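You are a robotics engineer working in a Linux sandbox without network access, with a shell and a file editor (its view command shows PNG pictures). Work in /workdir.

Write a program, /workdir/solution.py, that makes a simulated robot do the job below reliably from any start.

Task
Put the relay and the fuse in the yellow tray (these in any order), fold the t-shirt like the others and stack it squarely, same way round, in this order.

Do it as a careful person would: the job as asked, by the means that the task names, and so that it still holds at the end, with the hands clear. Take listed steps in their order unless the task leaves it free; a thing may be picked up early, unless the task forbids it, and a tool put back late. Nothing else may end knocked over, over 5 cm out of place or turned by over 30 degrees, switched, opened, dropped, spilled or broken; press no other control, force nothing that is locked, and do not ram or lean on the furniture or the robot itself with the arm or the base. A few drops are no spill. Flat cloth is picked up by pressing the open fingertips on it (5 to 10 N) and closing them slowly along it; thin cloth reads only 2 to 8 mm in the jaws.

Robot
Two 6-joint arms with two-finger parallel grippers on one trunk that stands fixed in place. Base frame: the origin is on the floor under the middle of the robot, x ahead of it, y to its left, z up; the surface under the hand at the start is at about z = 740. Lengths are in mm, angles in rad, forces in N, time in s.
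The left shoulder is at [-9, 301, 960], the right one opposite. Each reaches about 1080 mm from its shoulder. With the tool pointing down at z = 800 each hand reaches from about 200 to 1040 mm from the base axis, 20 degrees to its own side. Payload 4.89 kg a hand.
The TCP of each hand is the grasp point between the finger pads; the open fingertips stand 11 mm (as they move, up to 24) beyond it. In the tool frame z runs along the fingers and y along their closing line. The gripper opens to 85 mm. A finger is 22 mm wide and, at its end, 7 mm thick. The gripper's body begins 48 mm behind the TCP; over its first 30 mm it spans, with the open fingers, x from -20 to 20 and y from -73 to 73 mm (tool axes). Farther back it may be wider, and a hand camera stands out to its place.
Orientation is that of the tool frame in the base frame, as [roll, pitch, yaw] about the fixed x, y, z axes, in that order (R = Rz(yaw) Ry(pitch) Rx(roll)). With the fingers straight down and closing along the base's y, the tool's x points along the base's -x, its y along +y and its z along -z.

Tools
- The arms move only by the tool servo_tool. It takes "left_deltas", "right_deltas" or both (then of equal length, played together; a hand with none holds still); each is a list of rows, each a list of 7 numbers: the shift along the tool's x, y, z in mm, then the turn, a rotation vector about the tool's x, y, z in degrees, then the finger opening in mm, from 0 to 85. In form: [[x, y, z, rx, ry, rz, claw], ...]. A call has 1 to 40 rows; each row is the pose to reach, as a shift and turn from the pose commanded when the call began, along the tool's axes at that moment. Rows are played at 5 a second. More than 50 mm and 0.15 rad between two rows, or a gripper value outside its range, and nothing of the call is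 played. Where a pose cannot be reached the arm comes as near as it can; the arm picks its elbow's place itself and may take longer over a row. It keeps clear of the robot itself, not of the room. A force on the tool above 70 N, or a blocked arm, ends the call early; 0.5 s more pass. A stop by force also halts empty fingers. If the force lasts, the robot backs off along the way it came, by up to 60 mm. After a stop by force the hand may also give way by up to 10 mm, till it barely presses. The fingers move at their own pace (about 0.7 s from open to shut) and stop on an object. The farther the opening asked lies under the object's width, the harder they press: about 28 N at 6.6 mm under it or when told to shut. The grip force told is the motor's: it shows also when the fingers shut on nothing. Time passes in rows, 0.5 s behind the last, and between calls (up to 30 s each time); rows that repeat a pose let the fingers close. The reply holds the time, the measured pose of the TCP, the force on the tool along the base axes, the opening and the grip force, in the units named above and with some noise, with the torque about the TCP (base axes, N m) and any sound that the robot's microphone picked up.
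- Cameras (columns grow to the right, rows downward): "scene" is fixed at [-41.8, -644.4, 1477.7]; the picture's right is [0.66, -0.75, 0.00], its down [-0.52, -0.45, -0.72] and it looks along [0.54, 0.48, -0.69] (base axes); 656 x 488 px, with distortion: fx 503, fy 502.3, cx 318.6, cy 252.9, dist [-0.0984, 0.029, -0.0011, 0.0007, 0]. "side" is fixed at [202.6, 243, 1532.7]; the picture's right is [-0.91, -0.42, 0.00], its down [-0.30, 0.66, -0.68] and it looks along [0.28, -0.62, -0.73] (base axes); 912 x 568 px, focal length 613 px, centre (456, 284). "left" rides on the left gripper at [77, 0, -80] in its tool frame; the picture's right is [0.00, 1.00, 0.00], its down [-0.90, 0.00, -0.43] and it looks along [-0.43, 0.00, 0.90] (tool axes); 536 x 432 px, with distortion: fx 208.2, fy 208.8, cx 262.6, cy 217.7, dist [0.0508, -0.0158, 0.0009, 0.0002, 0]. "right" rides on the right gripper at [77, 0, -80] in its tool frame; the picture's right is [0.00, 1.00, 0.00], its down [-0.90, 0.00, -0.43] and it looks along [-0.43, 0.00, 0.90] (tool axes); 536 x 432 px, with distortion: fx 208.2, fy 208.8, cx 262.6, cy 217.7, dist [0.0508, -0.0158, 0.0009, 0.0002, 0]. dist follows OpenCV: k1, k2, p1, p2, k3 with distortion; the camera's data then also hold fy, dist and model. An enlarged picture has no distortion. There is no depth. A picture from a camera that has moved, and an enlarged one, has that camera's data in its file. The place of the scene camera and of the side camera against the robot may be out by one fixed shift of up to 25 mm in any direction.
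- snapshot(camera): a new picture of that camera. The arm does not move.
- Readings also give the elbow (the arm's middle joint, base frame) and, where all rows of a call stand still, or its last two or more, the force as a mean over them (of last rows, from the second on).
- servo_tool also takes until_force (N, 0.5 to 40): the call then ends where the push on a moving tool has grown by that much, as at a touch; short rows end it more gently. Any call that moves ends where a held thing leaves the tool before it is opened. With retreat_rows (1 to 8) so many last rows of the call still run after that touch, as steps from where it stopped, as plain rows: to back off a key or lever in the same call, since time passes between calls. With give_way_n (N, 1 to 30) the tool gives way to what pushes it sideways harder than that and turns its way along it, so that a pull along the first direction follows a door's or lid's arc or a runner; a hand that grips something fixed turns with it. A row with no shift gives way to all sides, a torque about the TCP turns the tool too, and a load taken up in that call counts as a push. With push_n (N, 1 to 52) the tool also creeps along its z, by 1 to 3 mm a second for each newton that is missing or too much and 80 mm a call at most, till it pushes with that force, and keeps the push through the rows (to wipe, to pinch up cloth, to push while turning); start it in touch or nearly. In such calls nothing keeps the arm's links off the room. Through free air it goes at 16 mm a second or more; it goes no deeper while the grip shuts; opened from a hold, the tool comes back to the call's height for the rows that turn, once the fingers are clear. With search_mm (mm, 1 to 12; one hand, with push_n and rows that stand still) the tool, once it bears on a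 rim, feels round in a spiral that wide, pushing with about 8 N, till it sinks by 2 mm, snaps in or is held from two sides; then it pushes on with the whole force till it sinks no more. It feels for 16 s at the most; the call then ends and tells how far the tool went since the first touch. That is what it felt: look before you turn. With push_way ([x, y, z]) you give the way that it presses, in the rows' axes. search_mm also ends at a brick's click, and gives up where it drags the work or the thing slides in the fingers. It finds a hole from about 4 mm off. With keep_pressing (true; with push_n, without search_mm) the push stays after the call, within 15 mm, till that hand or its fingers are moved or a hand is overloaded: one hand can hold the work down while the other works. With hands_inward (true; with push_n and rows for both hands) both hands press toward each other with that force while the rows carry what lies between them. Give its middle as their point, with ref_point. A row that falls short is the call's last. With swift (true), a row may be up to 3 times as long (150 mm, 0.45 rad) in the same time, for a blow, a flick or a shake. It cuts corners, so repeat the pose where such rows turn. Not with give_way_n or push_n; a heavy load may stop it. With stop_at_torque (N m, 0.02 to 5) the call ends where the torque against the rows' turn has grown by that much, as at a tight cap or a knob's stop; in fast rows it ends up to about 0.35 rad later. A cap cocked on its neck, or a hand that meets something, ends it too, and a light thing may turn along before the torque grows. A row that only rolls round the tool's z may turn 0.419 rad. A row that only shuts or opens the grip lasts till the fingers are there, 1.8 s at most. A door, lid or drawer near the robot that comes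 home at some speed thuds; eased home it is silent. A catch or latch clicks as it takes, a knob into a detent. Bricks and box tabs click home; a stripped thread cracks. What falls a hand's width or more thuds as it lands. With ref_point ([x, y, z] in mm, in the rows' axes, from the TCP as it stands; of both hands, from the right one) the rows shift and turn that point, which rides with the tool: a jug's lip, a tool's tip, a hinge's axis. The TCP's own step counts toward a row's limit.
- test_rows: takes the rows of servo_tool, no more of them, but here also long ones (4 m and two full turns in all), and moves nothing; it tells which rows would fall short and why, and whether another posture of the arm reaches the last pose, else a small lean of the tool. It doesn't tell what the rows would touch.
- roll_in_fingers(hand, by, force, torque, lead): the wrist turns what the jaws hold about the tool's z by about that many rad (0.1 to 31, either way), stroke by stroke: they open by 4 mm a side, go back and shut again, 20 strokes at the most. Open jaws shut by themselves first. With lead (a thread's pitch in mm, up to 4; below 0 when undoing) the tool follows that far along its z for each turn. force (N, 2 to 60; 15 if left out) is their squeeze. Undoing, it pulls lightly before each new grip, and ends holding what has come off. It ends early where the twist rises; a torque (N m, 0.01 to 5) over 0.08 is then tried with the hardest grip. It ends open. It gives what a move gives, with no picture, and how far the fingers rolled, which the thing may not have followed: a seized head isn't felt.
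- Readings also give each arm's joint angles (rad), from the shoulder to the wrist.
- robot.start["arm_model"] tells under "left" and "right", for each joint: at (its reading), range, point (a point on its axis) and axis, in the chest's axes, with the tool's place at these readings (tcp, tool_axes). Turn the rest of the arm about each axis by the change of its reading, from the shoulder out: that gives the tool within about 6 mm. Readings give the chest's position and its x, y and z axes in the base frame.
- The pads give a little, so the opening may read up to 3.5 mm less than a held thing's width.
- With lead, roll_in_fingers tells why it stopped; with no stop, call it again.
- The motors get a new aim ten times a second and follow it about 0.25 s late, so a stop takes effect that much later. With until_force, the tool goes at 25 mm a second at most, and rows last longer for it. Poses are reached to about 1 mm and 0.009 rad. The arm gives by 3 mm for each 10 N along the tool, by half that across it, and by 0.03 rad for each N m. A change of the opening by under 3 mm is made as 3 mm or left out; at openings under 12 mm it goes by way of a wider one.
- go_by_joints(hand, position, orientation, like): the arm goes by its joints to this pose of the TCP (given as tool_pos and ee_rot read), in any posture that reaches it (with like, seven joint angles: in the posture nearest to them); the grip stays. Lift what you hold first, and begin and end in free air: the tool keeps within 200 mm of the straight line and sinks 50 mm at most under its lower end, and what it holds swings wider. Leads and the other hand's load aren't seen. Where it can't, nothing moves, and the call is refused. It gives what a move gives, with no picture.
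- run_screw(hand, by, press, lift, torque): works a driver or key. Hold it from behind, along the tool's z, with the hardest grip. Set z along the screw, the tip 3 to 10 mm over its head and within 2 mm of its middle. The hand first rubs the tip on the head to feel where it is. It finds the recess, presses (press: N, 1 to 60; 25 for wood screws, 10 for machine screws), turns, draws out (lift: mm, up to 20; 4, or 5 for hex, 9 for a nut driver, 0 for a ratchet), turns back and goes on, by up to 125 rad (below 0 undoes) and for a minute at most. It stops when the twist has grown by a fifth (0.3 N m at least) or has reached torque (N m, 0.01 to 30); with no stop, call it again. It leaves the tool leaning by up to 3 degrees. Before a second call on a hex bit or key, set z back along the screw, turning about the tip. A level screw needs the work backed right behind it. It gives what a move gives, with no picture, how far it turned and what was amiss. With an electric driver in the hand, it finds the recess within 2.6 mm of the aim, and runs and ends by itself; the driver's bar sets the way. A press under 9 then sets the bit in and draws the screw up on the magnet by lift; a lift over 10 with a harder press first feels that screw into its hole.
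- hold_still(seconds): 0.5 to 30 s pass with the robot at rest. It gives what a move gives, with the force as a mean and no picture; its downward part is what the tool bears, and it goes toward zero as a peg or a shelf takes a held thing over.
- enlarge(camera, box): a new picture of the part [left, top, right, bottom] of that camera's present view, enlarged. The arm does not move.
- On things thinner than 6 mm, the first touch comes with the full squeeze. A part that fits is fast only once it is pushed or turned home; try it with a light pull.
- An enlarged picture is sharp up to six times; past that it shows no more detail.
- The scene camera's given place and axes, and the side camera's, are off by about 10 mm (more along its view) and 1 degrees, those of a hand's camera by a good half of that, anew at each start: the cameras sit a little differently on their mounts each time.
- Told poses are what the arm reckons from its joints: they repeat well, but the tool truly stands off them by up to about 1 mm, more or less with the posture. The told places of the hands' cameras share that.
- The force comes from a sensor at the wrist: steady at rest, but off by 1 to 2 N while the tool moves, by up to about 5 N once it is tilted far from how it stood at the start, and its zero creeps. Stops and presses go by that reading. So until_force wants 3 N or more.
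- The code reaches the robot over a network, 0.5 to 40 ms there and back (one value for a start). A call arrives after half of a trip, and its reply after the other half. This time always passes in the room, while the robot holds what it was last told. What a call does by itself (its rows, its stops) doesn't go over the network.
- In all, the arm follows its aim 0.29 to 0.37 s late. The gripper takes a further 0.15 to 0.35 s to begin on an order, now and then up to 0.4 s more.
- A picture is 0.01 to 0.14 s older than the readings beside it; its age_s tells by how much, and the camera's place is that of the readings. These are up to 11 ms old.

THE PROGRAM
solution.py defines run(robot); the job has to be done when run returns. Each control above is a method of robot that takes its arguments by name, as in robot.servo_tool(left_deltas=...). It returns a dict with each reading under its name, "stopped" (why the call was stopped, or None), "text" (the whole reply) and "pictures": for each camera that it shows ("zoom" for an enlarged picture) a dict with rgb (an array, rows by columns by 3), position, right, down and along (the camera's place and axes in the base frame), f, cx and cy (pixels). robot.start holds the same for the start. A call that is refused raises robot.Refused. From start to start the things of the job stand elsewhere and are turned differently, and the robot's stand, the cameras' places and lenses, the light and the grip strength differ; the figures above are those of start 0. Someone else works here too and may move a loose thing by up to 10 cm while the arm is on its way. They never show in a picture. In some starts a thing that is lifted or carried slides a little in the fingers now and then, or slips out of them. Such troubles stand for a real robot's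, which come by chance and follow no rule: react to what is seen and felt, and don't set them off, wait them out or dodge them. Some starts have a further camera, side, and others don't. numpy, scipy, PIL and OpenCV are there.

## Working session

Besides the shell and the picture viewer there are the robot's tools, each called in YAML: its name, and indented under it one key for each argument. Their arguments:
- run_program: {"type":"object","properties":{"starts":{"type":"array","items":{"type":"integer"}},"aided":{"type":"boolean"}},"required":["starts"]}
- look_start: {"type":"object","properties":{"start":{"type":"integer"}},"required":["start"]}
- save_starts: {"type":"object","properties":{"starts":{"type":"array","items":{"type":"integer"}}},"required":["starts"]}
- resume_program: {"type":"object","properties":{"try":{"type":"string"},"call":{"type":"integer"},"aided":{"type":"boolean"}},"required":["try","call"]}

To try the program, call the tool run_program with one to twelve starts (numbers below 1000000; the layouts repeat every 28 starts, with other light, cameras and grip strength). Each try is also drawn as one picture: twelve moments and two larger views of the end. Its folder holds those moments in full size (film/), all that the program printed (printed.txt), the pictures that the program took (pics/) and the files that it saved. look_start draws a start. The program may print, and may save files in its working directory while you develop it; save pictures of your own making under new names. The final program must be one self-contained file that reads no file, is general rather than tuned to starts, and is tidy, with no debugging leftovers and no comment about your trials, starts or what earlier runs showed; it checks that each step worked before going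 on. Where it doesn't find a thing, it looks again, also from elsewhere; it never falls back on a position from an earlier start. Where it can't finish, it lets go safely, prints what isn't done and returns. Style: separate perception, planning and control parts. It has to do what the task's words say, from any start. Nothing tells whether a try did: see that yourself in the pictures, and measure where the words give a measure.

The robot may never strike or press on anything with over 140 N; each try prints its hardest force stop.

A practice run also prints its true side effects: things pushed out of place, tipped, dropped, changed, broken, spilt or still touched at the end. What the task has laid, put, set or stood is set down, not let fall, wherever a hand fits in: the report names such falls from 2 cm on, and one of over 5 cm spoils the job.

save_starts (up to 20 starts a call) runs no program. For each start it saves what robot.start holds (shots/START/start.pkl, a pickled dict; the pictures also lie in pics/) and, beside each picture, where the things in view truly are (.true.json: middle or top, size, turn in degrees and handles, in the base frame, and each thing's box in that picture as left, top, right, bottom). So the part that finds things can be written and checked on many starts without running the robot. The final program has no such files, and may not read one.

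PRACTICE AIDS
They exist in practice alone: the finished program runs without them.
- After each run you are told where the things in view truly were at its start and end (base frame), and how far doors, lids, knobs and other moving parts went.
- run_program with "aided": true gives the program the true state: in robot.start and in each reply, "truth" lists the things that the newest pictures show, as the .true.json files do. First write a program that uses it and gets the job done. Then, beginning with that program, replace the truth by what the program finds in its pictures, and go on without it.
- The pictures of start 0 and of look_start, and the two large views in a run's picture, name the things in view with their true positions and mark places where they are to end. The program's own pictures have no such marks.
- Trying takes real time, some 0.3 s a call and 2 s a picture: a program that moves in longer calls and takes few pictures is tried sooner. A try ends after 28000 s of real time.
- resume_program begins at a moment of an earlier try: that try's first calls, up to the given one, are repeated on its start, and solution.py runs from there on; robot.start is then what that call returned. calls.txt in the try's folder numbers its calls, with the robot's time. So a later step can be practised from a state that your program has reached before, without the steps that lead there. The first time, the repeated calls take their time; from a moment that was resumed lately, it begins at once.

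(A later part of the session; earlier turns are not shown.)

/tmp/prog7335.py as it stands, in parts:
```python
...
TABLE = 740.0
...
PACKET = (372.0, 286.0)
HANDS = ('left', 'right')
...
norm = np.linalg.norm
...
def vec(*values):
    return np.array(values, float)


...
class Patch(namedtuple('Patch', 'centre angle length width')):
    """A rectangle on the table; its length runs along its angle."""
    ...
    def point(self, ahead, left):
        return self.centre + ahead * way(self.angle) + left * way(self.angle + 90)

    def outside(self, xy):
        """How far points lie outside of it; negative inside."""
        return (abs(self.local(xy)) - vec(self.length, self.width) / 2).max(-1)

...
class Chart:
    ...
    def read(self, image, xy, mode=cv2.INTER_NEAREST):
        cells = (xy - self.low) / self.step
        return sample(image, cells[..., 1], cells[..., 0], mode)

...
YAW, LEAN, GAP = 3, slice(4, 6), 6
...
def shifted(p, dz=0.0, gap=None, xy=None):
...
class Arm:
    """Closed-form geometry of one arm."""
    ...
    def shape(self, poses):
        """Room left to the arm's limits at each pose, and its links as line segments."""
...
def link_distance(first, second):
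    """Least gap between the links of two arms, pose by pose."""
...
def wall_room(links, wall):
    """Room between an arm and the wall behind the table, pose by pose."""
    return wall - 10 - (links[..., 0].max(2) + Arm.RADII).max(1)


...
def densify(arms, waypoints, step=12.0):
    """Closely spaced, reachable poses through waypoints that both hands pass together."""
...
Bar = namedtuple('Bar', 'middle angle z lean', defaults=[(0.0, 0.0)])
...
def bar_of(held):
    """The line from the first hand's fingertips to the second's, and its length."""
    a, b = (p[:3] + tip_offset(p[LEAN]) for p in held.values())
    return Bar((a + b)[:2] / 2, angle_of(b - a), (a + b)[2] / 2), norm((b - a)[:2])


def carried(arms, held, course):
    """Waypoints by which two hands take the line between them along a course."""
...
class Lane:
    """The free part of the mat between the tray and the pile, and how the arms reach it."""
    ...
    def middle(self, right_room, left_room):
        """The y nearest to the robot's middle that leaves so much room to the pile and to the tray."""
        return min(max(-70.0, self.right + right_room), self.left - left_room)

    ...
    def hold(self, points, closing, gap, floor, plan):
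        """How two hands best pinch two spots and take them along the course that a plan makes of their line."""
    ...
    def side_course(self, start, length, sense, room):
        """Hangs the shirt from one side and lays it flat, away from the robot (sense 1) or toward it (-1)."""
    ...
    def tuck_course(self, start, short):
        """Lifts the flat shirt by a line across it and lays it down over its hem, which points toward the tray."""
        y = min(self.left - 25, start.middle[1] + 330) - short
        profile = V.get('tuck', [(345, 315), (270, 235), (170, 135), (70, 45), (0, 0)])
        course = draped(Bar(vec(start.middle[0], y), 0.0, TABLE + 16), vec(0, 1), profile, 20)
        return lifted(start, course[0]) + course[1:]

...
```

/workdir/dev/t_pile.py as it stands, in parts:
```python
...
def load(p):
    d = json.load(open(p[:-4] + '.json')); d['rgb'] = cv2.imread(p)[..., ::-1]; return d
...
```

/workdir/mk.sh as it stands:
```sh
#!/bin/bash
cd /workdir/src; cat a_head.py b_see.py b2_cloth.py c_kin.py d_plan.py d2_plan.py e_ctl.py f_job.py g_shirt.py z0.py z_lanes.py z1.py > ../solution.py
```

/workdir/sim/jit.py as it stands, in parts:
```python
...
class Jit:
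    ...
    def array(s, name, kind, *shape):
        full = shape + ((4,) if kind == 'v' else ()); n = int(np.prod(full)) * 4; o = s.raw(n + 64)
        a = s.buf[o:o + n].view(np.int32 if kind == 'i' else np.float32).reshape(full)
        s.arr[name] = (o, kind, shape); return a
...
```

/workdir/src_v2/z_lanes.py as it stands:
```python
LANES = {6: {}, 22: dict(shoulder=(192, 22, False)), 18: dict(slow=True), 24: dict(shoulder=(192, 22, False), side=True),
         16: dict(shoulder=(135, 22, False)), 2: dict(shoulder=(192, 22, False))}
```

```bash
cd /workdir && cat src/z0.py src/z_lanes.py src/z1.py; wc -l sim/*.py; ls runs | tail -30; nproc
```

```text
KEYS = {0: [560, -25, 1050, 502, -565, 1117], 1: [383, -62, 1113, 480, -558, 1068], 2: [638, 226, 1049, 556, -229, 1064], 3: [506, 244, 1079, 567, -197, 1069], 4: [546, 124, 1056, 604, -276, 1097], 5: [546, 517, 1119, 551, -104, 1058], 6: [530, 181, 1099, 519, -213, 1116], 7: [591, 174, 1121, 672, -291, 1043], 8: [514, 581, 1062, 474, 24, 1105], 9: [597, 214, 1060, 630, -242, 1038], 10: [472, -50, 1111, 432, -557, 1077], 11: [469, -73, 1048, 499, -524, 1020], 12: [648, 323, 1036, 638, -259, 1074], 13: [565, 285, 1021, 539, -152, 1068], 14: [680, 237, 1048, 616, -215, 1035], 15: [635, 132, 1042, 614, -402, 1076], 16: [715, 296, 1018, 625, -314, 1036], 17: [601, 253, 1121, 664, -253, 1064], 18: [626, 283, 1099, 539, -269, 1059], 19: [633, 495, 1062, 548, -119, 1101], 20: [600, 312, 1086, 535, -168, 1107], 21: [510, 232, 1084, 537, -294, 1030], 22: [635, 249, 1089, 545, -132, 1115], 23: [506, 242, 1020, 621, -192, 1054], 24: [652, 241, 1045, 538, -156, 1125], 25: [590, 118, 1108, 652, -378, 1045], 26: [604, 406, 1083, 554, -86, 1082], 27: [573, 194, 1035, 629, -308, 1029]}
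LANES = {}


import time, json, traceback
LOG = open('log.txt', 'a')
def log(*a): print(*a, file=LOG, flush=True)
np.set_printoptions(precision=1, suppress=True, linewidth=200)
V = {}; D = dict(t0=time.time(), k=0, T=None, cap=3500)
class Abort(BaseException): pass
class Spy:
    def __init__(s, r): s.r = r; s.start = r.start; s.Refused = r.Refused; s.n = 0; s.take(r.start)
    def take(s, o):
        for t in o.get('truth') or []:
            if t['name'] == 'orange t-shirt' and 'own_corners' in t: D['T'] = t
        P = sorted([t for t in o.get('truth') or [] if t['name'].startswith('folded')], key=lambda t: -t['centre'][2])
        if P: D['P'] = [(t['centre'][:2], wrap(t['yaw'] + 90)) for t in P]
    def __getattr__(s, k):
        def f(**a):
            if time.time() - D['t0'] > D['cap']: raise Abort()
            o = getattr(s.r, k)(**a); s.n += 1; s.take(o)
            if o.get('stopped'): log('   stop', s.n, o['stopped'][:150])
            if 'out of reach' in o.get('text', ''): log('   short', s.n, o['text'][:400])
            return o
        return f
def overlay(sheet, views, level, lines, marks):
    ims = [sample(v.rgb, *v.project(sheet.xy, level)) for v in views]; im = ims[0]
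    if len(views) > 1:
        k0, k1 = (v.kinds(sheet.xy, level) for v in views)
        use = ((sheet.xy[..., 1] < (views[0].position[1] + views[1].position[1]) / 2) & (k1 != 0)) | (k0 == 0); im[use] = ims[1][use]
    sc = 2; im = cv2.resize(np.clip(im * .88, 0, 255).astype('u1')[::-1, ::-1, ::-1].copy(), None, fx=sc, fy=sc); H, W = sheet.mask.shape
    px = lambda p: np.round((np.c_[W - 1 - (p[:, 1] - sheet.low[1]) / sheet.step, H - 1 - (p[:, 0] - sheet.low[0]) / sheet.step] + .5) * sc - .5).astype('i4')
    for pts, col in lines: cv2.polylines(im, [px(np.array(pts))], False, col, 1, cv2.LINE_AA)
    for m in marks: cv2.circle(im, tuple(int(x) for x in px(np.array([m]))[0]), 4, (0, 255, 0), 1, cv2.LINE_AA)
    if D['T']:
        for i, c in enumerate(D['T']['own_corners'] + [D['T']['neck']]): cv2.putText(im, '0123n'[i], tuple(int(x) for x in px(np.array([c[:2]]))[0] + (-4, 4)), 0, .4, (0, 0, 0), 1)
    return im
def note(text, *cams, sheet=None, marks=(), frame=None, box=None, views=None, level=TABLE + 5, trace=False, pile=False):
    hands = D['hands']; o = hands.reading
    for c in cams:
        if c in hands.robot.start['pictures'] and not D.get('standin'): hands.robot.snapshot(camera=c)
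    log(f"[#{hands.robot.n} t={o['clock']:.1f} real={time.time() - D['t0']:.0f}] {text} |".replace('np.float64', '').replace('array', ''), *[f"{h[0].upper()} {' '.join('%.0f' % x for x in hands.pose[h][:6])} F{','.join('%.0f' % x for x in o[h + '_contact_force'])} g{o[h + '_finger_gap']}" for h in HANDS if hands.pose[h][GAP] < 80])
    if D['T'] and (cams or sheet): log('      ~', *[','.join('%.0f' % x for x in c) for c in D['T']['own_corners'] + [D['T']['neck']]], 'top', round(D['T']['top_z']))
    if pile and 'P' in D: log('      pile truth', D['P'])
    if trace: log(traceback.format_exc()[-900:])
    if sheet is not None:
        lines = [(sheet.outline(sheet.mask), (90, 40, 0))]
        if frame is not None and frame.length == 0: lines.append(([frame.point(*p) for p in np.vstack([SLEEVE, neckline(22), SLEEVE[::-1] * (1, -1)])], (255, 255, 255)))
        elif frame is not None: lines += [([frame.point(0, b), frame.point(660, b)], (255, 255, 255)) for b in (143, -143)]
        if box is not None: lines.append((np.vstack([box.corners()] * 2), (255, 255, 255)))
        im = overlay(sheet, views or sheet.views, level, lines, marks); cv2.putText(im, f'#{hands.robot.n} {text[:40]}', (4, 14), 0, .5, (0, 0, 0), 1); cv2.imwrite(f"n{D['k']:02d}.jpg", im); D['k'] += 1
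_init = Sheet.__init__
def _init2(s, views, *a): s.views = views; _init(s, views, *a)
Sheet.__init__ = _init2
def judge_face(view, frame):
    strength = neckline_strength(view, frame); up = strength > .028
    if D['T']:
        c = np.array(D['T']['own_corners'])[:, :2]; r, l = (c[2], c[3]) if D.get('standin') else (c[3], c[2])
        up = (r - l) @ across(-way(frame.angle)) > 0
        if D.get('standin'): up = (c[3] - c[2]) @ across(-way(frame.angle)) < 0
    log('   face', up, round(float(strength), 4), np.r_[frame.centre, frame.angle].tolist()); return up
_shut, _press, _move = Handling.shut, Handling.press, Hands.move
def shut2(s, *a, **k): note('down'); _shut(s, *a, **k); note('shut')
def move2(s, *legs, **k):
    try: _move(s, *legs, **k)
    except Trouble as t:
        if 'no room' in str(t):
            start = dict(s.pose)
            for leg in legs:
                g = leg[0] if isinstance(leg, tuple) else leg; d = densify(s.arms, {h: [start[h]] + list(g.get(h, [])) for h in HANDS}, 30.); start.update({h: p[-1] for h, p in d.items()})
                sh = {h: s.arms[h].shape(d[h]) for h in HANDS}; ld = link_distance(sh['left'][1], sh['right'][1])
                log('WHY', [(h, sh[h][0].min().round(), d[h][sh[h][0].argmin()].round().tolist(), 'low', ((sh[h][1][:, 2:7, :, 2].min(2) - Arm.RADII[2:7]).min() - TABLE).round(), 'wall', wall_room(sh[h][1], s.wall).min().round()) for h in HANDS], ld.min().round(), [d[h][ld.argmin()].round().tolist() for h in HANDS])
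        raise
Handling.shut, Hands.move = shut2, move2
def setup(robot):
    D['standin'] = 'WORLD' in globals(); robot = Spy(robot); hands = D['hands'] = Hands(robot); b = Bench(hands)
    key = min(KEYS, key=lambda k: norm(vec(*KEYS[k]) - (robot.start['left_tool_pos'] + robot.start['right_tool_pos']))); V.update(LANES.get(key, {})); log('layout', key, V)
    return hands, b
def guarded(f):
    try: f()
    except Abort: log('ABORT')
    except Exception: log(traceback.format_exc())
def shirt_job(b):
    pile = Pile(b); log('home', pile.home)
    try: Shirt(b, pile).fold_and_stack()
    except Trouble as t: log('SHIRT', t)
    pile.put_back(); note('done', pile=True)
def run(robot):
    hands, b = setup(robot)
    def job():
        views = b.explore(); log('mat', b.mat, '\ntray', b.tray, '\npile', b.pile)
        try: V.get('skip') or Parts(b).stow_all(views)
        except Trouble as t: log('PARTS', t)
        note('parts done'); shirt_job(b)
    guarded(job)
def flat(robot):
    hands, b = setup(robot); V['attempts'] = 1; V['again'] = ()
    def job():
        b.explore(); [t['p'].__setitem__(slice(0, 2), WORLD.tray[:2]) for t in WORLD.things.values()]; clear = Pile.clear_lane
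        def clear2(s, y):
            clear(s, y); lane = Shirt(b, s).lane; WORLD.c.flat((lane.near + 235, lane.middle(355, 352) + 325), -90, bool(WORLD.calls % 2 or 1)); WORLD.c.set(WORLD.c.x + [0, 0, 12]); WORLD.quiet = 0; hands.wait(1)
        Pile.clear_lane = clear2; flat0 = Shirt.lies_flat; n = [0]
        def flat2(*a): n[0] += 1; return n[0] > 1 and flat0(*a)
        Shirt.lies_flat = flat2; shirt_job(b)
    guarded(job)
  200 sim/cloth.py
  221 sim/jit.py
   52 sim/lab.py
   11 sim/mkheap.py
    9 sim/mkheap2.py
   12 sim/mklay.py
   27 sim/run.py
   25 sim/t0.py
   16 sim/t1.py
   28 sim/tf.py
   22 sim/tr.py
   32 sim/tx.py
   23 sim/ty.py
   29 sim/tz.py
  278 sim/world.py
  985 total
011_start9
012_start12
012_start13
012_start14
012_start15
012_start16
012_start17
012_start18
012_start19
012_start20
012_start21
012_start22
012_start23
013_start16
013_start18
013_start2
013_start22
013_start24
013_start6
014_start18
015_start2
016_start18
016_start2
016_start6
017_start16
017_start18
017_start2
017_start22
017_start23
017_start7
2
```

```bash
cd /workdir && cat sim/run.py; for s in 16 22; do echo == $s; grep -v '^      ~' /tmp/s/$s/log.txt | cut -c1-260 | head -70; done
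```

```text
"""run.py prog.py starts [k=v ...]"""
import sys, os, runpy, shutil, traceback, time, io, contextlib, multiprocessing as mp
os.environ['OPENBLAS_NUM_THREADS'] = os.environ['OMP_NUM_THREADS'] = '1'
sys.path.insert(0, '/workdir/sim')
import numpy as np, cv2; cv2.setNumThreads(1)
import world
def one(a):
    prog, st, kw = a; kw = dict(kw); out = f"/tmp/{kw.pop('tag', 's')}/{st}"; shutil.rmtree(out, True); os.makedirs(out + '/pics'); os.chdir(out); t = time.time()
    world.World.film_dt = kw.pop('film', 1.5); init = kw.pop('init', None); kw.setdefault('Lg', 32)
    w = world.World(st, out, **kw); buf = io.StringIO(); err = ''
    with contextlib.redirect_stdout(buf):
        try:
            g = runpy.run_path(prog, {'WORLD': w}); g[init or 'run'](w)
        except Exception: err = traceback.format_exc()[-700:]
    open('printed.txt', 'w').write(buf.getvalue() + err); w.frames.append(w.film()); fr = w.frames
    for p in range(0, len(fr), 30):
        f = fr[p:p + 30]; f += [f[0] * 0] * (-len(f) % 6); cv2.imwrite(f'film{p // 30}.jpg', np.vstack([np.hstack(f[i:i + 6]) for i in range(0, len(f), 6)])[..., ::-1])
    c = np.array([*w.c.x.mean(0)[:2], 760]); cv2.imwrite('end.png', w.view(c + [-150, 0, 330], c, 190, 400, 400, np.array([1., 0, 0]))[..., ::-1]); np.save('x.npy', w.c.x)
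    return f"{st}: {w.verdict()} real {time.time() - t:.0f} {w.notes[:6]} {err}"
if __name__ == '__main__':
    starts = [x for a in sys.argv[2].split(',') for x in (range(int(a.split('-')[0]), int(a.split('-')[1]) + 1) if '-' in a else [int(a)])]
    def val(v):
        try: return eval(v, {'__builtins__': {}})
        except Exception: return v
    kw = {a.split('=')[0]: val(a.split('=')[1]) for a in sys.argv[3:]}; prog = f'/tmp/prog{os.getpid()}.py'; shutil.copy(sys.argv[1], prog)
    with mp.Pool(2, maxtasksperchild=1) as p:
        for r in p.imap(one, [(prog, s, kw) for s in starts]): print(r.replace("'", ''), flush=True)
== 16
layout 16 {}
home Patch(centre=array([ 648.3, -674. ]), angle=np.float64(5.8184221256597795), length=372.0, width=286.0)
[#13 t=7.6 real=5] push [13  8] -> Patch(centre=([ 660.6, -793.5]), angle=(5.8825207561311), length=372.0, width=286.0) |
[#17 t=16.2 real=8] pile Patch(centre=([ 660.5, -791.1]), angle=(6.318473156396152), length=372.0, width=286.0) |
[#21 t=20.5 real=11] collar 0.83 Patch(centre=([ 611.4, -547. ]), angle=(89.71206990095061), length=0, width=0) |
   face True 0.1747 [611.4215009954253, -546.9717688360282, 89.71206990095061]
[#22 t=20.5 real=11] side 560 |
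[#22 t=20.5 real=11] tip |
[#25 t=25.6 real=12] down | R 402 94 760 134 -0 0 F1,-0,9 g50.0
[#26 t=27.9 real=13] shut | R 383 77 765 134 -0 0 F1,0,7 g4.0
[#27 t=30.5 real=14] hung | R 570 -18 1550 134 41 20 F-0,0,-2 g4.0
[#29 t=33.2 real=15] end | R 570 -348 1100 134 0 25 F0,0,-1 g4.0
[#31 t=36.3 real=16] down | L 564 -14 762 -83 0 -0 F0,-0,5 g50.0 R 570 -348 1100 134 0 25 F0,-0,-0 g4.0
[#32 t=38.6 real=17] shut | L 588 -11 767 -83 0 -0 F-0,0,2 g12.0 R 570 -348 1100 134 0 25 F-0,0,-1 g4.0
[#35 t=44.2 real=19] hung | L 495 -343 1550 -83 56 -70 F-0,0,-1 g12.0
[#37 t=46.9 real=21] end | L 495 -13 1180 -83 0 -25 F0,-0,-0 g12.0
[#39 t=50.0 real=22] down | L 495 -13 1180 -83 0 -25 F0,0,-1 g12.0 R 534 -210 762 106 -0 0 F-0,-0,4 g50.0
[#40 t=52.3 real=23] shut | L 495 -13 1180 -83 0 -25 F-0,0,-1 g12.0 R 510 -217 767 106 -0 0 F-0,0,2 g8.0
   stop 42 force
[#42 t=58.4 real=25] stretched | L 975 102 1255 -83 56 -14 F1,-5,-1 g12.0 R 975 -544 1255 95 39 -9 F0,5,-1 g8.0
[#43 t=61.7 real=26] draped | L 445 102 775 -83 0 0 F0,-5,0 g12.0 R 445 -544 775 95 0 0 F0,5,0 g8.0
[#47 t=65.6 real=28] collar 0.46 Patch(centre=([ 425.2, -535.1]), angle=(99.92938954117528), length=0, width=0) |
[#47 t=65.6 real=28] tip |
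[#49 t=69.3 real=30] down | R 469 121 762 93 -0 0 F-0,0,5 g50.0
[#50 t=71.7 real=31] shut | R 444 120 767 93 -0 0 F-0,-0,4 g0.0
[#53 t=75.2 real=33] down | R 469 111 762 93 -0 0 F-0,0,6 g50.0
[#54 t=77.1 real=33] shut | R 469 111 767 93 -0 0 F-0,-0,3 g10.0
[#55 t=79.7 real=34] hung | R 570 -18 1550 93 41 20 F-0,-0,-1 g10.0
[#57 t=82.4 real=35] end | R 570 -348 1100 93 0 25 F-0,0,-1 g10.0
[#59 t=85.5 real=37] down | L 449 -71 762 -57 0 -0 F-0,-0,6 g50.0 R 570 -348 1100 93 0 25 F-0,-0,-0 g10.0
[#60 t=87.8 real=38] shut | L 470 -57 767 -57 0 -0 F-1,-0,2 g20.0 R 570 -348 1100 93 0 25 F0,-0,-1 g10.0
[#63 t=93.4 real=40] hung | L 495 -343 1550 -57 56 -70 F-0,-0,-2 g20.0
[#65 t=96.1 real=41] end | L 495 -13 1180 -57 0 -25 F-0,0,-1 g20.0
[#67 t=99.4 real=43] down | L 495 -13 1180 -57 0 -25 F-1,-0,-1 g20.0 R 401 -178 762 48 0 0 F-0,-0,6 g50.0
[#68 t=101.7 real=44] shut | L 495 -13 1180 -57 0 -25 F-0,-0,-1 g20.0 R 382 -162 767 48 0 0 F-0,-0,4 g12.0
   stop 70 force
[#70 t=107.5 real=46] stretched | L 975 92 1255 -57 56 -14 F0,-6,-1 g20.0 R 975 -534 1255 48 39 -9 F0,5,-1 g12.0
[#71 t=110.8 real=47] draped | L 445 92 775 -57 0 0 F-0,-4,-0 g20.0 R 445 -534 775 48 0 0 F1,6,2 g12.0
[#75 t=114.5 real=49] collar 0.47 Patch(centre=([ 606.7, -343.7]), angle=(149.63362778197052), length=0, width=0) |
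[#75 t=114.5 real=49] tip |
[#77 t=118.0 real=51] down | R 422 -487 762 83 0 4 F0,0,5 g50.0
[#78 t=120.4 real=52] shut | R 398 -483 767 83 0 4 F-0,0,3 g4.0
[#79 t=123.3 real=53] hung | R 570 -18 1550 83 41 20 F-0,0,-2 g4.0
[#81 t=126.0 real=54] end | R 570 -348 1100 83 0 25 F0,-0,-1 g4.0
[#83 t=129.1 real=55] down | L 705 61 762 -90 -0 -0 F0,-1,5 g50.0 R 570 -348 1100 83 0 25 F0,-0,0 g4.0
[#84 t=131.4 real=56] shut | L 730 61 767 -90 -0 -0 F-0,1,3 g8.0 R 570 -348 1100 83 0 25 F0,0,-1 g4.0
[#87 t=137.0 real=59] hung | L 495 -343 1550 -90 56 -70 F0,-0,-1 g8.0
[#89 t=139.7 real=60] end | L 495 -13 1180 -90 0 -25 F-0,0,-1 g8.0
[#91 t=142.9 real=61] down | L 495 -13 1180 -90 0 -25 F-0,0,-1 g8.0 R 489 -285 762 72 0 0 F0,0,5 g50.0
[#92 t=145.2 real=62] shut | L 495 -13 1180 -90 0 -25 F-0,1,-1 g8.0 R 466 -277 767 72 0 0 F1,-0,2 g20.0
[#94 t=151.0 real=64] stretched | L 975 104 1255 -90 56 -14 F0,-1,-1 g8.0 R 975 -546 1255 72 39 -9 F0,2,-0 g20.0
[#95 t=154.4 real=66] draped | L 445 104 775 -90 0 0 F0,-2,-0 g8.0 R 445 -546 775 72 0 0 F0,1,-0 g20.0
[#99 t=158.2 real=68] collar 0.47 Patch(centre=([527.8,  85.4]), angle=(-125.05385248771148), length=0, width=0) |
[#99 t=158.2 real=68] tip |
[#101 t=161.5 real=69] down | R 437 -526 762 48 0 0 F0,-0,4 g50.0
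[#102 t=163.8 real=70] shut | R 418 -510 767 48 0 0 F-0,-0,2 g12.0
[#103 t=166.8 real=72] hung | R 570 -18 1550 48 41 20 F-0,-0,-2 g12.0
[#105 t=169.5 real=73] end | R 570 -348 1100 48 0 25 F0,0,-1 g12.0
[#107 t=172.4 real=74] down | L 476 66 762 -68 0 -0 F-0,0,5 g50.0 R 570 -348 1100 48 0 25 F-0,-0,-1 g12.0
[#108 t=174.7 real=75] shut | L 499 75 767 -68 0 -0 F-0,-1,1 g18.0 R 570 -348 1100 48 0 25 F0,0,-0 g12.0
[#111 t=180.3 real=77] hung | L 495 -343 1550 -68 56 -70 F0,-1,-1 g18.0
[#113 t=183.0 real=79] end | L 495 -13 1180 -68 0 -25 F-0,-0,-1 g18.0
[#115 t=186.3 real=80] down | L 495 -13 1180 -68 0 -25 F-0,-0,-1 g18.0 R 398 -170 762 59 0 0 F0,0,4 g50.0
[#116 t=188.6 real=81] shut | L 495 -13 1180 -68 0 -25 F0,0,-0 g18.0 R 376 -157 767 59 0 0 F-0,0,1 g16.0
   stop 118 force
[#118 t=193.8 real=83] stretched | L 975 80 1255 -68 56 -14 F0,-5,-1 g18.0 R 975 -522 1255 59 39 -9 F-0,5,-1 g16.0
[#119 t=197.0 real=85] draped | L 445 80 775 -68 0 0 F0,-5,-0 g18.0 R 445 -522 775 59 0 0 F1,5,4 g16.0
[#123 t=200.6 real=87] collar 0.51 Patch(centre=([ 599.5, -395.4]), angle=(145.6052994359021), length=0, width=0) |
   face False 0.0548 [599.4721417227524, -395.43328460286057, 145.6052994359021]
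[#124 t=200.6 real=87] side 406 |
== 22
layout 22 {}
home Patch(centre=array([ 501. , -573.7]), angle=np.float64(1.4940024578669266), length=372.0, width=286.0)
[#13 t=7.4 real=5] push [13 11] -> Patch(centre=([ 505.9, -738.5]), angle=(1.6081752505684364), length=372.0, width=286.0) |
[#17 t=16.6 real=9] pile Patch(centre=([ 507.7, -735.7]), angle=(2.38631357234911), length=372.0, width=286.0) |
[#21 t=20.7 real=11] collar 0.82 Patch(centre=([ 460.1, -504.8]), angle=(89.8358709068201), length=0, width=0) |
   face True 0.1756 [460.0604427810123, -504.7704839295552, 89.8358709068201]
[#22 t=20.7 real=11] side 561 |
[#25 t=25.3 real=12] down | L 676 136 763 -90 -0 -0 F-0,1,6 g44.0 R 650 -425 761 -90 -0 -0 F0,0,8 g44.0
[#26 t=27.6 real=13] shut | L 654 136 767 -90 -0 -0 F-0,-0,3 g8.0 R 628 -425 765 -90 -0 -0 F1,1,6 g8.0
[#28 t=31.6 real=14] side hung | L 265 149 1341 -88 0 0 F-0,-0,-0 g8.0 R 265 -413 1341 -88 0 0 F-0,1,-1 g8.0
[#29 t=34.9 real=15] side laid | L 840 149 776 -88 0 0 F-0,-1,-0 g8.0 R 840 -413 776 -88 0 0 F-1,1,1 g8.0
[#33 t=38.7 real=16] collar 0.82 Patch(centre=([ 666.3, -499.2]), angle=(92.83299543201065), length=0, width=0) |
   face True 0.1781 [666.3259572654727, -499.1735300490152, 92.83299543201065]
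[#34 t=38.7 real=16] flat? [661.5 660.  657. ] [ 234.5 -210.5  231.5 -239. ] |
[#34 t=38.7 real=17] tuck 42 0 {'right': ([ 434.6, -146.2,  762.5,    2.8,    0. ,    0. ,   44. ]), 'left': ([ 801.5, -128. ,  763.6,    2.8,    6. ,    0.3,   44. ])} |
[#36 t=42.4 real=17] down | L 802 -128 764 3 6 0 F-0,-0,5 g44.0 R 435 -146 763 3 0 0 F-0,-0,4 g44.0
[#37 t=44.7 real=19] shut | L 803 -150 768 3 6 0 F-1,1,2 g8.0 R 436 -168 767 3 0 0 F1,0,3 g8.0
[#39 t=47.6 real=20] tuck hung | L 794 -178 1091 0 24 -14 F-0,0,-1 g8.0 R 435 -184 1095 0 0 0 F1,0,-0 g8.0
[#40 t=50.6 real=21] tuck laid | L 805 169 779 0 0 -20 F-1,-1,-0 g8.0 R 435 169 779 0 0 -20 F1,-1,-0 g8.0
[#43 t=55.0 real=24] tucked 0.67 Patch(centre=([ 644. , -181.9]), angle=(89.8045636273524), length=0, width=0) [348.  348.  352.5] |
[#45 t=57.5 real=27] push [3 9] -> Patch(centre=([ 557.4, -614.5]), angle=(-47.24107544681014), length=372.0, width=286.0) |
[#49 t=68.4 real=27] pile Patch(centre=([ 559.1, -616.6]), angle=(-46.26039052479193), length=372.0, width=286.0) |
[#49 t=68.4 real=28] push [0 6] -> Patch(centre=([ 510.6, -541.4]), angle=(-68.0970983290126), length=372.0, width=286.0) |
[#53 t=78.0 real=28] pile Patch(centre=([ 513.2, -543.2]), angle=(-67.18931592111156), length=372.0, width=286.0) |
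[#53 t=78.0 real=30] strain 0 |
[#55 t=81.1 real=30] tucked 0.69 Patch(centre=([ 648.3, -182.2]), angle=(89.92247819663866), length=0, width=0) [345.  349.5 352.5] |
[#55 t=81.1 real=30] stack -112 {'right': ([508.5, -90. , 762.5, -90.1,  -0. ,  -0. ,  44. ]), 'left': ([508.8, 139. , 762.5, -90.1,  -0. ,  -0. ,  44. ])} |
[#55 t=81.1 real=30] TROUBLE the arms have no room to lay the shirt on the pile |
Traceback (most recent call last):
  File "/tmp/prog7335.py", line 1674, in fold_and_stack
    return self.attempt()
           ~~~~~~~~~~~~^^
  File "/tmp/prog7335.py", line 1663, in attempt
    self.stack(frame, long)
    ~~~~~~~~~~^^^^^^^^^^^^^
  File "/tmp/prog7335.py", line 1641, in stack
    raise Trouble('the arms have no room to lay the shirt on the pile')
<run_path>.Trouble: the arms have no room to lay the shirt on the pile

SHIRT the shirt is not folded and stacked
[#57 t=83.5 real=31] push [27  8] -> Patch(centre=([ 596.2, -460.7]), angle=(-22.99229984205312), length=372.0, width=286.0) |
[#61 t=93.7 real=31] pile Patch(centre=([ 593. , -459.4]), angle=(-22.498795891092406), length=372.0, width=286.0) |
[#61 t=93.7 real=32] push [17  8] -> Patch(centre=([ 561.7, -575. ]), angle=(-7.76559544487124), length=372.0, width=286.0) |
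[#65 t=103.0 real=32] pile Patch(centre=([ 561.5, -572.8]), angle=(-7.170994681390342), length=372.0, width=286.0) |
[#65 t=103.0 real=32] push [20  4] -> Patch(centre=([ 501.6, -570.4]), angle=(2.5342087871521706), length=372.0, width=286.0) |
[#69 t=111.4 real=33] pile Patch(centre=([ 500.1, -567.9]), angle=(2.734306904886882), length=372.0, width=286.0) |
[#69 t=111.4 real=33] done |
```

```bash
cd /workdir && ls dev shots | head -80; sed -n 1,60p dev/t_pile.py; sed -n 1,80p sim/world.py
```

```text
dev:
col.py
e1.py
e2.py
e3.py
e4.py
fing.py
lg.sh
lib.py
lib0.py
lib1.py
mock0.py
mont.py
ortho.py
ov.py
t_collar.py
t_parts.py
t_pile.py
t_see.py
t_wood.py

shots:
0
1
10
11
12
13
14
15
16
17
18
19
2
20
21
22
23
24
25
26
27
3
4
5
6
7
8
9
import sys, glob, json, re, numpy as np, cv2
sys.path.insert(0,'/workdir/dev')
G={}; exec(''.join(open(f'/workdir/src/{p}.py').read() for p in ('a_head','b_see')),G); globals().update({k:v for k,v in G.items() if k[0]!='_'})
np.set_printoptions(precision=0,suppress=True)
def load(p):
    d = json.load(open(p[:-4] + '.json')); d['rgb'] = cv2.imread(p)[..., ::-1]; return d
ims=[]
for run in sorted(glob.glob('/workdir/runs/017_start*')):
    P=sorted(glob.glob(run+'/pics/*right.png')+glob.glob(run+'/pics/*left.png')); vs=[View(load(p),(View(load(p)).mount_error() if View(load(p)).mount_error() is not None else np.zeros(4))) for p in P]
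    mat=find_mat(vs[:6]); T=[eval(l.split('truth')[1].rsplit(' ',1)[0]) for l in open(run+'/log.txt') if 'truth' in l]
    print(run[-8:], 'survey', find_pile(vs[4:6],mat))
    F=Floor(vs[:6],mat); ims.append(np.clip(F.room,0,60)[::-1,::-1]*4)
    for v,t in zip(vs[6:],T):
        g=Patch(vec(*t[1][0][:2])+(30,-20),t[1][1]+10,*PACKET); f=find_pile([v],mat,g)
        print('   ', None if f is None else (f.centre-t[1][0][:2], round(f.angle-t[1][1],1), 'collar', round(collar_first(v,f).angle-f.angle), round(collar_first(v,f._replace(angle=f.angle+180)).angle-f.angle)), 'lower', vec(*t[0][0][:2])-t[1][0][:2], t[0][1]-t[1][1])
h=min(i.shape[0] for i in ims); w=min(i.shape[1] for i in ims); ims=[i[:h,:w] for i in ims]
cv2.imwrite('/workdir/view/a.jpg',np.vstack([np.hstack(ims[:3]),np.hstack(ims[3:])]))
"""Stand-in robot + scene for debugging program logic."""
import os, json, glob, pickle, time, numpy as np, cv2
from scipy.spatial.transform import Rotation as Rot
import cloth as C
from cloth import N, F, P, U, ORIGIN
V = lambda *a: np.array(a, float); Z = V(0, 0, 1); SIDE = {'left': 1, 'right': -1}; norm = np.linalg.norm
NEAR = {**dict.fromkeys((6, 15, 20, 24, 25, 26), 190), **dict.fromkeys((0, 1, 5, 22), 240), 4: 290, 18: 290, **dict.fromkeys((7, 8, 10, 16, 19, 23), 390), **dict.fromkeys((14, 17, 27), 440), **dict.fromkeys((2, 11, 12, 13, 21), 490), 9: 540, 3: 590}
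def Rz(d): a = np.radians(d); return np.array([[np.cos(a), -np.sin(a), 0], [np.sin(a), np.cos(a), 0], [0, 0, 1]])
def ext(g): return 24 - 13 * (g / 85) ** 2
def arm(h, p, R):
    b = V(60, 420 * SIDE[h], 960); tz = R[:, 2]; W = p - 242 * tz; dd = (W - b)[:2]; rr = norm(dd)
    a = np.arctan2(dd[1], dd[0]) + SIDE[h] * np.arcsin(min(1, 134 / rr)); d = V(np.cos(a), np.sin(a), 0); n = V(-d[1], d[0], 0)
    u = np.cross(tz, n); s = norm(u); u /= max(s, 1e-9); W1 = W - 100 * u; r, z = (W1 - b) @ d, W1[2] - 960; L = np.hypot(r, z)
    spin = np.degrees(np.arctan2(-R[:, 1] @ u, -R[:, 0] @ u))
    el = np.arctan2(z, r) + np.arccos(np.clip((425 ** 2 + L * L - 392 ** 2) / (850 * L), -1, 1)); E = b + 425 * (np.cos(el) * d + np.sin(el) * Z); i = -SIDE[h] * n
    why = 'too far' if L > 811 else 'too near' if L < 200 or (r < 230 and W1[2] < 900) else 'spin' if abs(spin) > 170 else 'wrist' if s < .2 else 'body' if abs((E + 138 * i)[1]) < 130 and (E + 138 * i)[0] < 30 or abs(E[1]) < 230 and E[0] < -100 else None
    caps = [(b + 138 * i, E + 138 * i, 62), (E + 138 * i, E, 60), (E, W1 - 127 * i, 45), (W1 - 165 * i, W1 - 30 * i, 42), (W1 - 30 * u, W - 30 * u, 42), (W - 25 * tz, p - 85 * tz, 42), (p + R @ V(77, -12, -90), p + R @ V(77, 12, -90), 20)]
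    return dict(why=why, L=L, spin=spin, caps=caps, elbow=E, q1=a)
def segdist(a, b, c, d):
    u, v, w = b - a, d - c, a - c; A, B, Cc, D, E = u @ u + 1e-9, u @ v, v @ v + 1e-9, u @ w, v @ w; den = A * Cc - B * B
    s = min(max((B * E - Cc * D) / den, 0), 1) if den > 1e-6 else 0; t = min(max((B * s + E) / Cc, 0), 1); s = min(max((B * t - D) / A, 0), 1)
    return norm(w + s * u - t * v)
def spheres(g):
    e = ext(g); S = []
    for s in (1, -1): S += [(5, s * (g / 2 + 5), e - 5, 6), (-5, s * (g / 2 + 5), e - 5, 6), (0, s * (g / 2 + 7), e - 18, 8), (0, s * (g / 2 + 9), e - 34, 10), (0, s * (g * .3 + 30), -42, 16)]
    return np.array(S + [(0, 0, -84, 36), (0, 0, -135, 40), (0, 0, -190, 40), (77, 0, -92, 22), (0, 0, -245, 48)])
def boxmesh(c, R, size):
    v = np.array([[x, y, z] for x in (-.5, .5) for y in (-.5, .5) for z in (-.5, .5)]) * size; Q = [(0, 1, 3, 2), (4, 6, 7, 5), (0, 4, 5, 1), (2, 3, 7, 6), (0, 2, 6, 4), (1, 5, 7, 3)]
    vs = np.array([v[i] for q in Q for i in q]) @ R.T + c; ns = np.repeat(np.array([[-1, 0, 0], [1, 0, 0], [0, -1, 0], [0, 1, 0], [0, 0, -1], [0, 0, 1]]), 4, 0) @ R.T
    return vs, ns, np.array([[4 * k, 4 * k + a, 4 * k + a + 1] for k in range(6) for a in (1, 2)])
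def cylmesh(a, b, r, n=10, m=4):
    z = (b - a) / norm(b - a); x = np.cross(z, V(.3, .5, .8)); x /= norm(x); y = np.cross(z, x); t = np.arange(n) * 2 * np.pi / n; ring = np.outer(np.cos(t), x) + np.outer(np.sin(t), y)
    vs = [a + 0 * ring] + [a + (b - a) * k / m + r * ring for k in range(m + 1)] + [b + 0 * ring]; ns = [-z + 0 * ring] + [ring] * (m + 1) + [z + 0 * ring]
    return np.vstack(vs), np.vstack(ns), np.array([t for k in range(m + 2) for i in range(n) for t in ((k * n + i, k * n + (i + 1) % n, k * n + n + i), (k * n + (i + 1) % n, k * n + n + (i + 1) % n, k * n + n + i))])
def gridmesh(c, R, w, l, n=8):
    g = np.array([[x, y, 0] for x in np.linspace(-l / 2, l / 2, n + 1) for y in np.linspace(-w / 2, w / 2, n + 1)]); m = n + 1
    return g @ R.T + c, np.tile(Z, (len(g), 1)), np.array([t for i in range(n) for j in range(n) for t in ((i * m + j, i * m + j + 1, i * m + m + j), (i * m + j + 1, i * m + m + j + 1, i * m + m + j))]), g
class Refused(Exception): pass
class Hand: pass
class World:
    Refused = Refused
    def __init__(s, start, out=None, aided=False, mu=.6, heap=None, top_only=0., **ck):
        s.rng = rng = np.random.RandomState(start); k = start % 28; s.out = out; s.aided = aided; s.t = 0; s.calls = 0; s.notes = []; s.awake_t = 0; s.frames = []; s.next_frame = 0; s.top_only = top_only
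        st = pickle.load(open(f'/workdir/shots/{k}/start.pkl', 'rb')); th = {}
        for f in glob.glob(f'/workdir/shots/{k}/pics/*.true.json'):
            for t in json.load(open(f))['things']: th.setdefault(t['name'], {}).update(t)
        lay = json.load(open('/workdir/sim/layouts.json'))[str(k)]; s.near, s.y0, s.pile = lay['near'], lay['y0'], lay['pile']; s.tray = lay['tray']; s.home = list(s.pile)
        s.things = {n: dict(p=V(*lay[n][:2], 740 + sz[2] / 2), R=Rz(lay[n][2]), size=V(*sz), held=None) for n, sz in (('relay', (28, 22, 36)), ('fuse', (22, 22, 50)))}
        s.c = C.Cloth(**ck); C.box(0, (s.near + 1000, -250, 640), (2000, 3000, 200), 0, 12, mu); C.box(1, (*s.pile[:2], 729), (372, 286, 100), s.pile[2], 12, mu * 1.2)
        C.box(2, (*s.tray[:2], 720), (130, 170, 100), s.tray[2], 10, .4); C.box(3, (s.near + 810, -250, 1200), (200, 3000, 2000), 0, 12, .4)
        s.reels = [(s.near + 610, s.y0 + 30, (225, 225, 225)), (s.near + 640, s.y0 - 900, (190, 30, 30)), (s.near + 560, s.y0 - 965, (50, 50, 55)), (s.near + 650, s.y0 - 1030, (200, 190, 30))]
        for i in (0, 1): C.box(4 + i, (*s.reels[i][:2], 736), (66, 66, 100), 0, 25, .4)
        hp = np.load(f'/workdir/sim/heap{start % 4 if heap is None else heap}.npy') if heap != -1 else None
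        if hp is not None: s.c.set(hp @ Rz(rng.uniform(0, 360) if heap != 4 else 0).T + V(*lay['heap'], 0))
        s.h = {}; s.quiet = 0; s.att = []
        for n in SIDE:
            h = s.h[n] = Hand(); h.n = n; h.p = V(*st[n + '_tool_pos']); h.R = Rot.from_euler('xyz', st[n + '_ee_rot']).as_matrix(); h.g = h.gc = h.ga = 85.; h.F = V(0, 0, 0); h.cp, h.cR = h.p.copy(), h.R.copy(); h.state = 'open'; h.layers = 0; h.thing = None; h.press = 0; h.ghost = None
            h.err = (rng.randn(3) * 2.5, Rot.from_rotvec(rng.randn(3) * .0045).as_matrix())
        s.cams = {n: {a: b for a, b in p.items() if a != 'rgb'} for n, p in st['pictures'].items()}; s.rays = {}; s.clear = 1e9; s.tension = 0; C.BT[:] = 0
        s.texture(); s.start = s.reply(); s.start.update({k: st[k] for k in ('chest position', 'chest axes', 'arm_model')}); s.start['pictures'] = {n: s.picture(n, False) for n in s.cams}; s.cpu = time.process_time()
    def note(s, t):
        if not any(n[1][:18] == t[:18] and s.t - n[0] < 3 for n in s.notes): s.notes.append((round(s.t, 1), t))
    def floor(s, p):
        q = Rz(-s.pile[2]) @ (p - V(*s.pile[:2], 0))
        if abs(q[0]) < 186 and abs(q[1]) < 143: return 779.
        q = Rz(-s.tray[2]) @ (p - V(*s.tray[:2], 0))
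        if abs(q[0]) < 65 and abs(q[1]) < 85: return 744. if abs(q[0]) < 58 and abs(q[1]) < 78 else 770.
        return 740. if p[0] > s.near else 0.
    def hits(s, o, d, lo, hi):
        x = s.c.x; t = s.c.tri; m = norm(x[t[:, 0]] - o - d * (lo + hi) / 2, axis=1) < 45 + (hi - lo) / 2; t = t[m]; a = x[t[:, 0]]; e1 = x[t[:, 1]] - a; e2 = x[t[:, 2]] - a
        pv = np.cross(d, e2); det = (e1 * pv).sum(1) + 1e-12; tv = o - a; u = (tv * pv).sum(1) / det; qv = np.cross(tv, e1); v = qv @ d / det; k = (e2 * qv).sum(1) / det
        return [(t[i], V(1 - u[i] - v[i], u[i], v[i]), k[i]) for i in np.argsort(k) if u[i] >= 0 and v[i] >= 0 and u[i] + v[i] <= 1 and lo < k[i] < hi]
    def grasp(s, h):
        if h.state == 'open' and h.gc < 8 and h.g < h.g0 - 1:
            h.state = 'closing'; h.pinched = 0
            for sg in (1, -1):
                tip = h.p + h.R @ V(0, sg * (h.g / 2 + 3), ext(h.g)); gap = tip[2] - 11 * abs(h.R[2, 0]) - s.floor(tip); hs = s.hits(tip, -Z, -14, gap + 16)
                if gap < 3 + 2.2 * len(hs) and hs:
                    if s.rng.rand() < s.top_only: hs = hs[:1]
                    for i, (t, b, k) in enumerate(hs): s.att.append(dict(h=h, t=t, b=b, sg=sg, loc=V(0, sg * (1 + 1.5 * (len(hs) - 1 - i)), -2 - (len(hs) - 1 - i) * 2.6), k=0, p0=b @ s.c.x[t])); h.pinched += 1
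```

```bash
cd /workdir && cat > dev/k.py <<'EOF'
import sys, json, pickle, numpy as np, cv2, time
G={'V':{}}; exec(''.join(open(f'/workdir/src/{p}.py').read() for p in ('a_head','b_see','b2_cloth','c_kin','d_plan','d2_plan')),G); globals().update({k:v for k,v in G.items() if k[0]!='_'})
np.set_printoptions(precision=0,suppress=True,linewidth=200)
LAY=json.load(open('/workdir/sim/layouts.json'))
def scene(k):
    st=pickle.load(open(f'/workdir/shots/{k}/start.pkl','rb')); arms={h:Arm(h,st) for h in HANDS}; L=LAY[str(k)]; near,y0=L['near'],L['y0']
    mat=Patch(vec(near+360,y0-490),0.,700,1200); tray=Patch(vec(*L['tray'][:2]),L['tray'][2]+90,170,130); pile=Patch(vec(*L['pile'][:2]),L['pile'][2],*PACKET)
    reels=np.array([(near+610,y0+30),(near+640,y0-900),(near+560,y0-965),(near+650,y0-1030)],float)
    def room(xy): return np.maximum(0,np.minimum(np.minimum((norm(xy[...,None,:]-reels,axis=-1)-36).min(-1),tray.outside(xy)),near+710-xy[...,0]))
    return arms,mat,tray,pile,room,near,y0
def why(arms,paths,wall):
    sh={h:arms[h].shape(paths[h]) for h in HANDS}; ld=link_distance(sh['left'][1],sh['right'][1]); out=[]
    for h in HANDS:
        r=sh[h][0]; low=(sh[h][1][:,2:7,:,2].min(2)-Arm.RADII[2:7]).min(1)-TABLE-22; w=wall_room(sh[h][1],wall)
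        for n,v in (('lim',r),('low',low),('wall',w)):
            if v.min()<5: out.append(f'{h[0]}:{n} {v.min():.0f}@{paths[h][v.argmin()][:6]}')
    if ld.min()<35: out.append(f'dist {ld.min()-25:.0f}@{ld.argmin()}/{len(ld)} {[paths[h][ld.argmin()][:6] for h in HANDS]}'.replace('array',''))
    return ' '.join(out)
def diag(lane,held,plan):
    if held is None: return 'no pinch'
    legs=carried(lane.arms,held,plan(*bar_of(held))); paths=densify(lane.arms,{h:[shifted(p,100),p]+legs[h] for h,p in held.items()},45.)
    return 'lean '+' '.join(f'{norm(held[h][LEAN]):.0f}/{norm(paths[h][:,LEAN],axis=1).max():.0f}/{norm(paths[h][-1,LEAN]):.0f}' for h in HANDS)+' '+why(lane.arms,paths,lane.wall)
EOF
cat > dev/t_kin.py <<'EOF'
from k import *
for k in [int(a) for a in sys.argv[1].split(',')]:
    arms,mat,tray,pile,room,near,y0=scene(k); wall=near+720
    lane=Lane(arms,near-5,wall,tray,pile); pile=pile._replace(centre=vec(pile.centre[0],min(pile.centre[1],lane.left-770-160))); lane=Lane(arms,near-5,wall,tray,pile)
    print('==',k,'near',near,'lane',round(lane.right),round(lane.left))
    try:
        fr=Patch(vec(near+235,lane.middle(355,352)-325),90.,0,0); plan=lambda s,l: lane.side_course(s,l,1,room)
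        sc,r,held=lane.hold([fr.point(80,-190),fr.point(645,-225)],180,44,TABLE,plan); print(' side',round(r),diag(lane,held,plan))
        end=plan(Bar(vec(0,0),90,750),560)[-1]; fr=Patch(end.middle+(-185,-360),90.,0,0); print('   collar at',fr.centre)
        for inset,short in ((0,0),(35,45)):
            plan=lambda s,_: lane.tuck_course(s,short); sc,r,held=lane.hold([fr.point(364,216),fr.point(364,-195+inset)],90,44,TABLE,plan); print(' tuck',round(r),diag(lane,held,plan))
    except Trouble as t: print('  ',t)
EOF
cd dev && python3 t_kin.py 6,22,18,16,14,2,13,9,3,0,10,11,5,8,15,19,26,27 | cut -c1-250
```

```text
== 6 near 190 lane -639 138
 side -30 lean 0/0/0 0/0/0 r:lim -30@[ 264. -465. 1308.  -86.    0.    0.]
   collar at [ 625. -539.]
 tuck 26 lean 18/38/20 0/20/20 
 tuck 49 lean 10/38/20 0/20/20 
== 22 near 240 lane -586 188
 side -4 lean 0/0/0 0/0/0 r:lim -4@[ 265. -415. 1341.  -86.    0.    0.]
   collar at [ 655. -489.]
 tuck 4 lean 16/36/20 0/20/20 dist 4@24/29 [([851.,  71., 847.,  -4.,   0.,  -8.]), ([439.,  71., 847.,   0.,   0.,  -8.])]
 tuck 42 lean 8/36/20 0/20/20 
== 18 near 290 lane -624 140
 side -14 lean 0/0/0 0/0/0 r:lim -14@[ 265. -463. 1341.  -86.    0.    0.]
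   collar at [ 655. -537.]
 tuck 10 lean 24/44/20 0/20/20 
 tuck 46 lean 16/44/20 0/20/20 
== 16 near 390 lane -620 140
 side -15 lean 0/0/0 0/0/0 r:lim -15@[ 265. -463. 1341.  -86.    0.    0.]
   collar at [ 655. -537.]
 tuck 10 lean 24/44/20 0/20/20 
 tuck 46 lean 16/44/20 0/20/20 
== 14 near 440 lane -576 198
 side 56 lean 0/0/0 0/0/0 
   collar at [ 705. -479.]
 tuck -24 lean 0/20/20 0/41/41 dist -24@13/28 [([ 489., -172., 1095.,    0.,    0.,    0.]), ([ 894., -173., 1094.,    0.,   12.,    2.])]
 tuck 19 lean 18/44/20 0/20/20 
== 2 near 490 lane -629 137
 side 48 lean 14/16/8 0/0/0 
   collar at [ 755. -540.]
 tuck -26 lean 0/20/20 6/46/46 r:low -8@[930. 110. 768.   0.  46.   0.] dist -26@13/28 [([ 539., -233., 1095.,    0.,    0.,    0.]), ([ 942., -233., 1094.,    0.,   18.,    1.])]
 tuck -14 lean 0/20/20 0/29/29 l:lim -5@[ 539.   76.  779. -180.    0.  -20.] dist -14@7/28 [([ 539., -181.,  896., -180.,    0.,    0.]), ([ 914., -181.,  895.,    0.,    0.,    0.])]
== 13 near 490 lane -452 310
 side 48 lean 6/6/0 0/0/0 
   collar at [ 755. -395.]
 tuck -65 lean 26/40/20 0/17/15 dist -65@27/30 [([951., 244., 809.,  -3.,   0., -13.]), ([538., 244., 809.,   0.,   0., -13.])]
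 tuck -15 lean 18/38/20 0/20/20 dist -15@28/29 [([916., 249., 779.,   0.,   0., -20.]), ([539., 249., 779.,   0.,   0., -20.])]
== 9 near 540 lane -689 75
 side 48 lean 32/32/24 6/8/8 
   collar at [ 805. -602.]
 tuck -56 lean 0/20/20 18/58/58 r:lim 4@[980.  50. 769. 151.  58.   1.] r:low -19@[980.  50. 769. 151.  58.   1.] dist -30@1/29 [([ 589., -238.,  829.,    0.,    0.,    0.]), ([ 994., -235.,  832.,  150.,   16.,   -9.])]
 tuck -19 lean 0/22/20 6/34/34 dist -19@6/28 [([ 589., -242.,  863.,    0.,    0.,    0.]), ([ 962., -242.,  862.,    0.,    6.,    0.])]
== 3 near 590 lane -577 190
 side 48 lean 32/32/24 16/17/16 
   collar at [ 845. -487.]
 tuck -91 lean 0/20/20 34/61/59 r:lim -84@[1021.  163.  768.   38.   58.    6.] r:low -30@[1021.  163.  768.   38.   58.    6.]
 tuck -68 lean 0/20/20 36/59/59 r:lim -32@[986. 118. 768. 152.  59.   5.] r:low -23@[986. 118. 768. 152.  59.   5.]
== 0 near 240 lane -881 -109
 side 49 lean 0/14/14 0/0/0 
   collar at [ 655. -786.]
 tuck -129 lean 12/32/20 0/20/20 dist -129@14/29 [([ 433., -467., 1090.,    0.,   16.,  -27.]), ([ 850., -479., 1095.,    0.,    0.,    0.])]
 tuck -121 lean 12/42/20 0/20/20 dist -121@14/29 [([ 431., -508., 1087.,    0.,   21.,  -37.]), ([ 815., -524., 1095.,    0.,    0.,    0.])]
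== 10 near 390 lane -1013 -262Traceback (most recent call last):
  File "/workdir/dev/t_kin.py", line 8, in <module>
    sc,r,held=lane.hold([fr.point(80,-190),fr.point(645,-225)],180,44,TABLE,plan); print(' side',round(r),diag(lane,held,plan))
                                                                                                 ~~~~~^^^
OverflowError: cannot convert float infinity to integer
```

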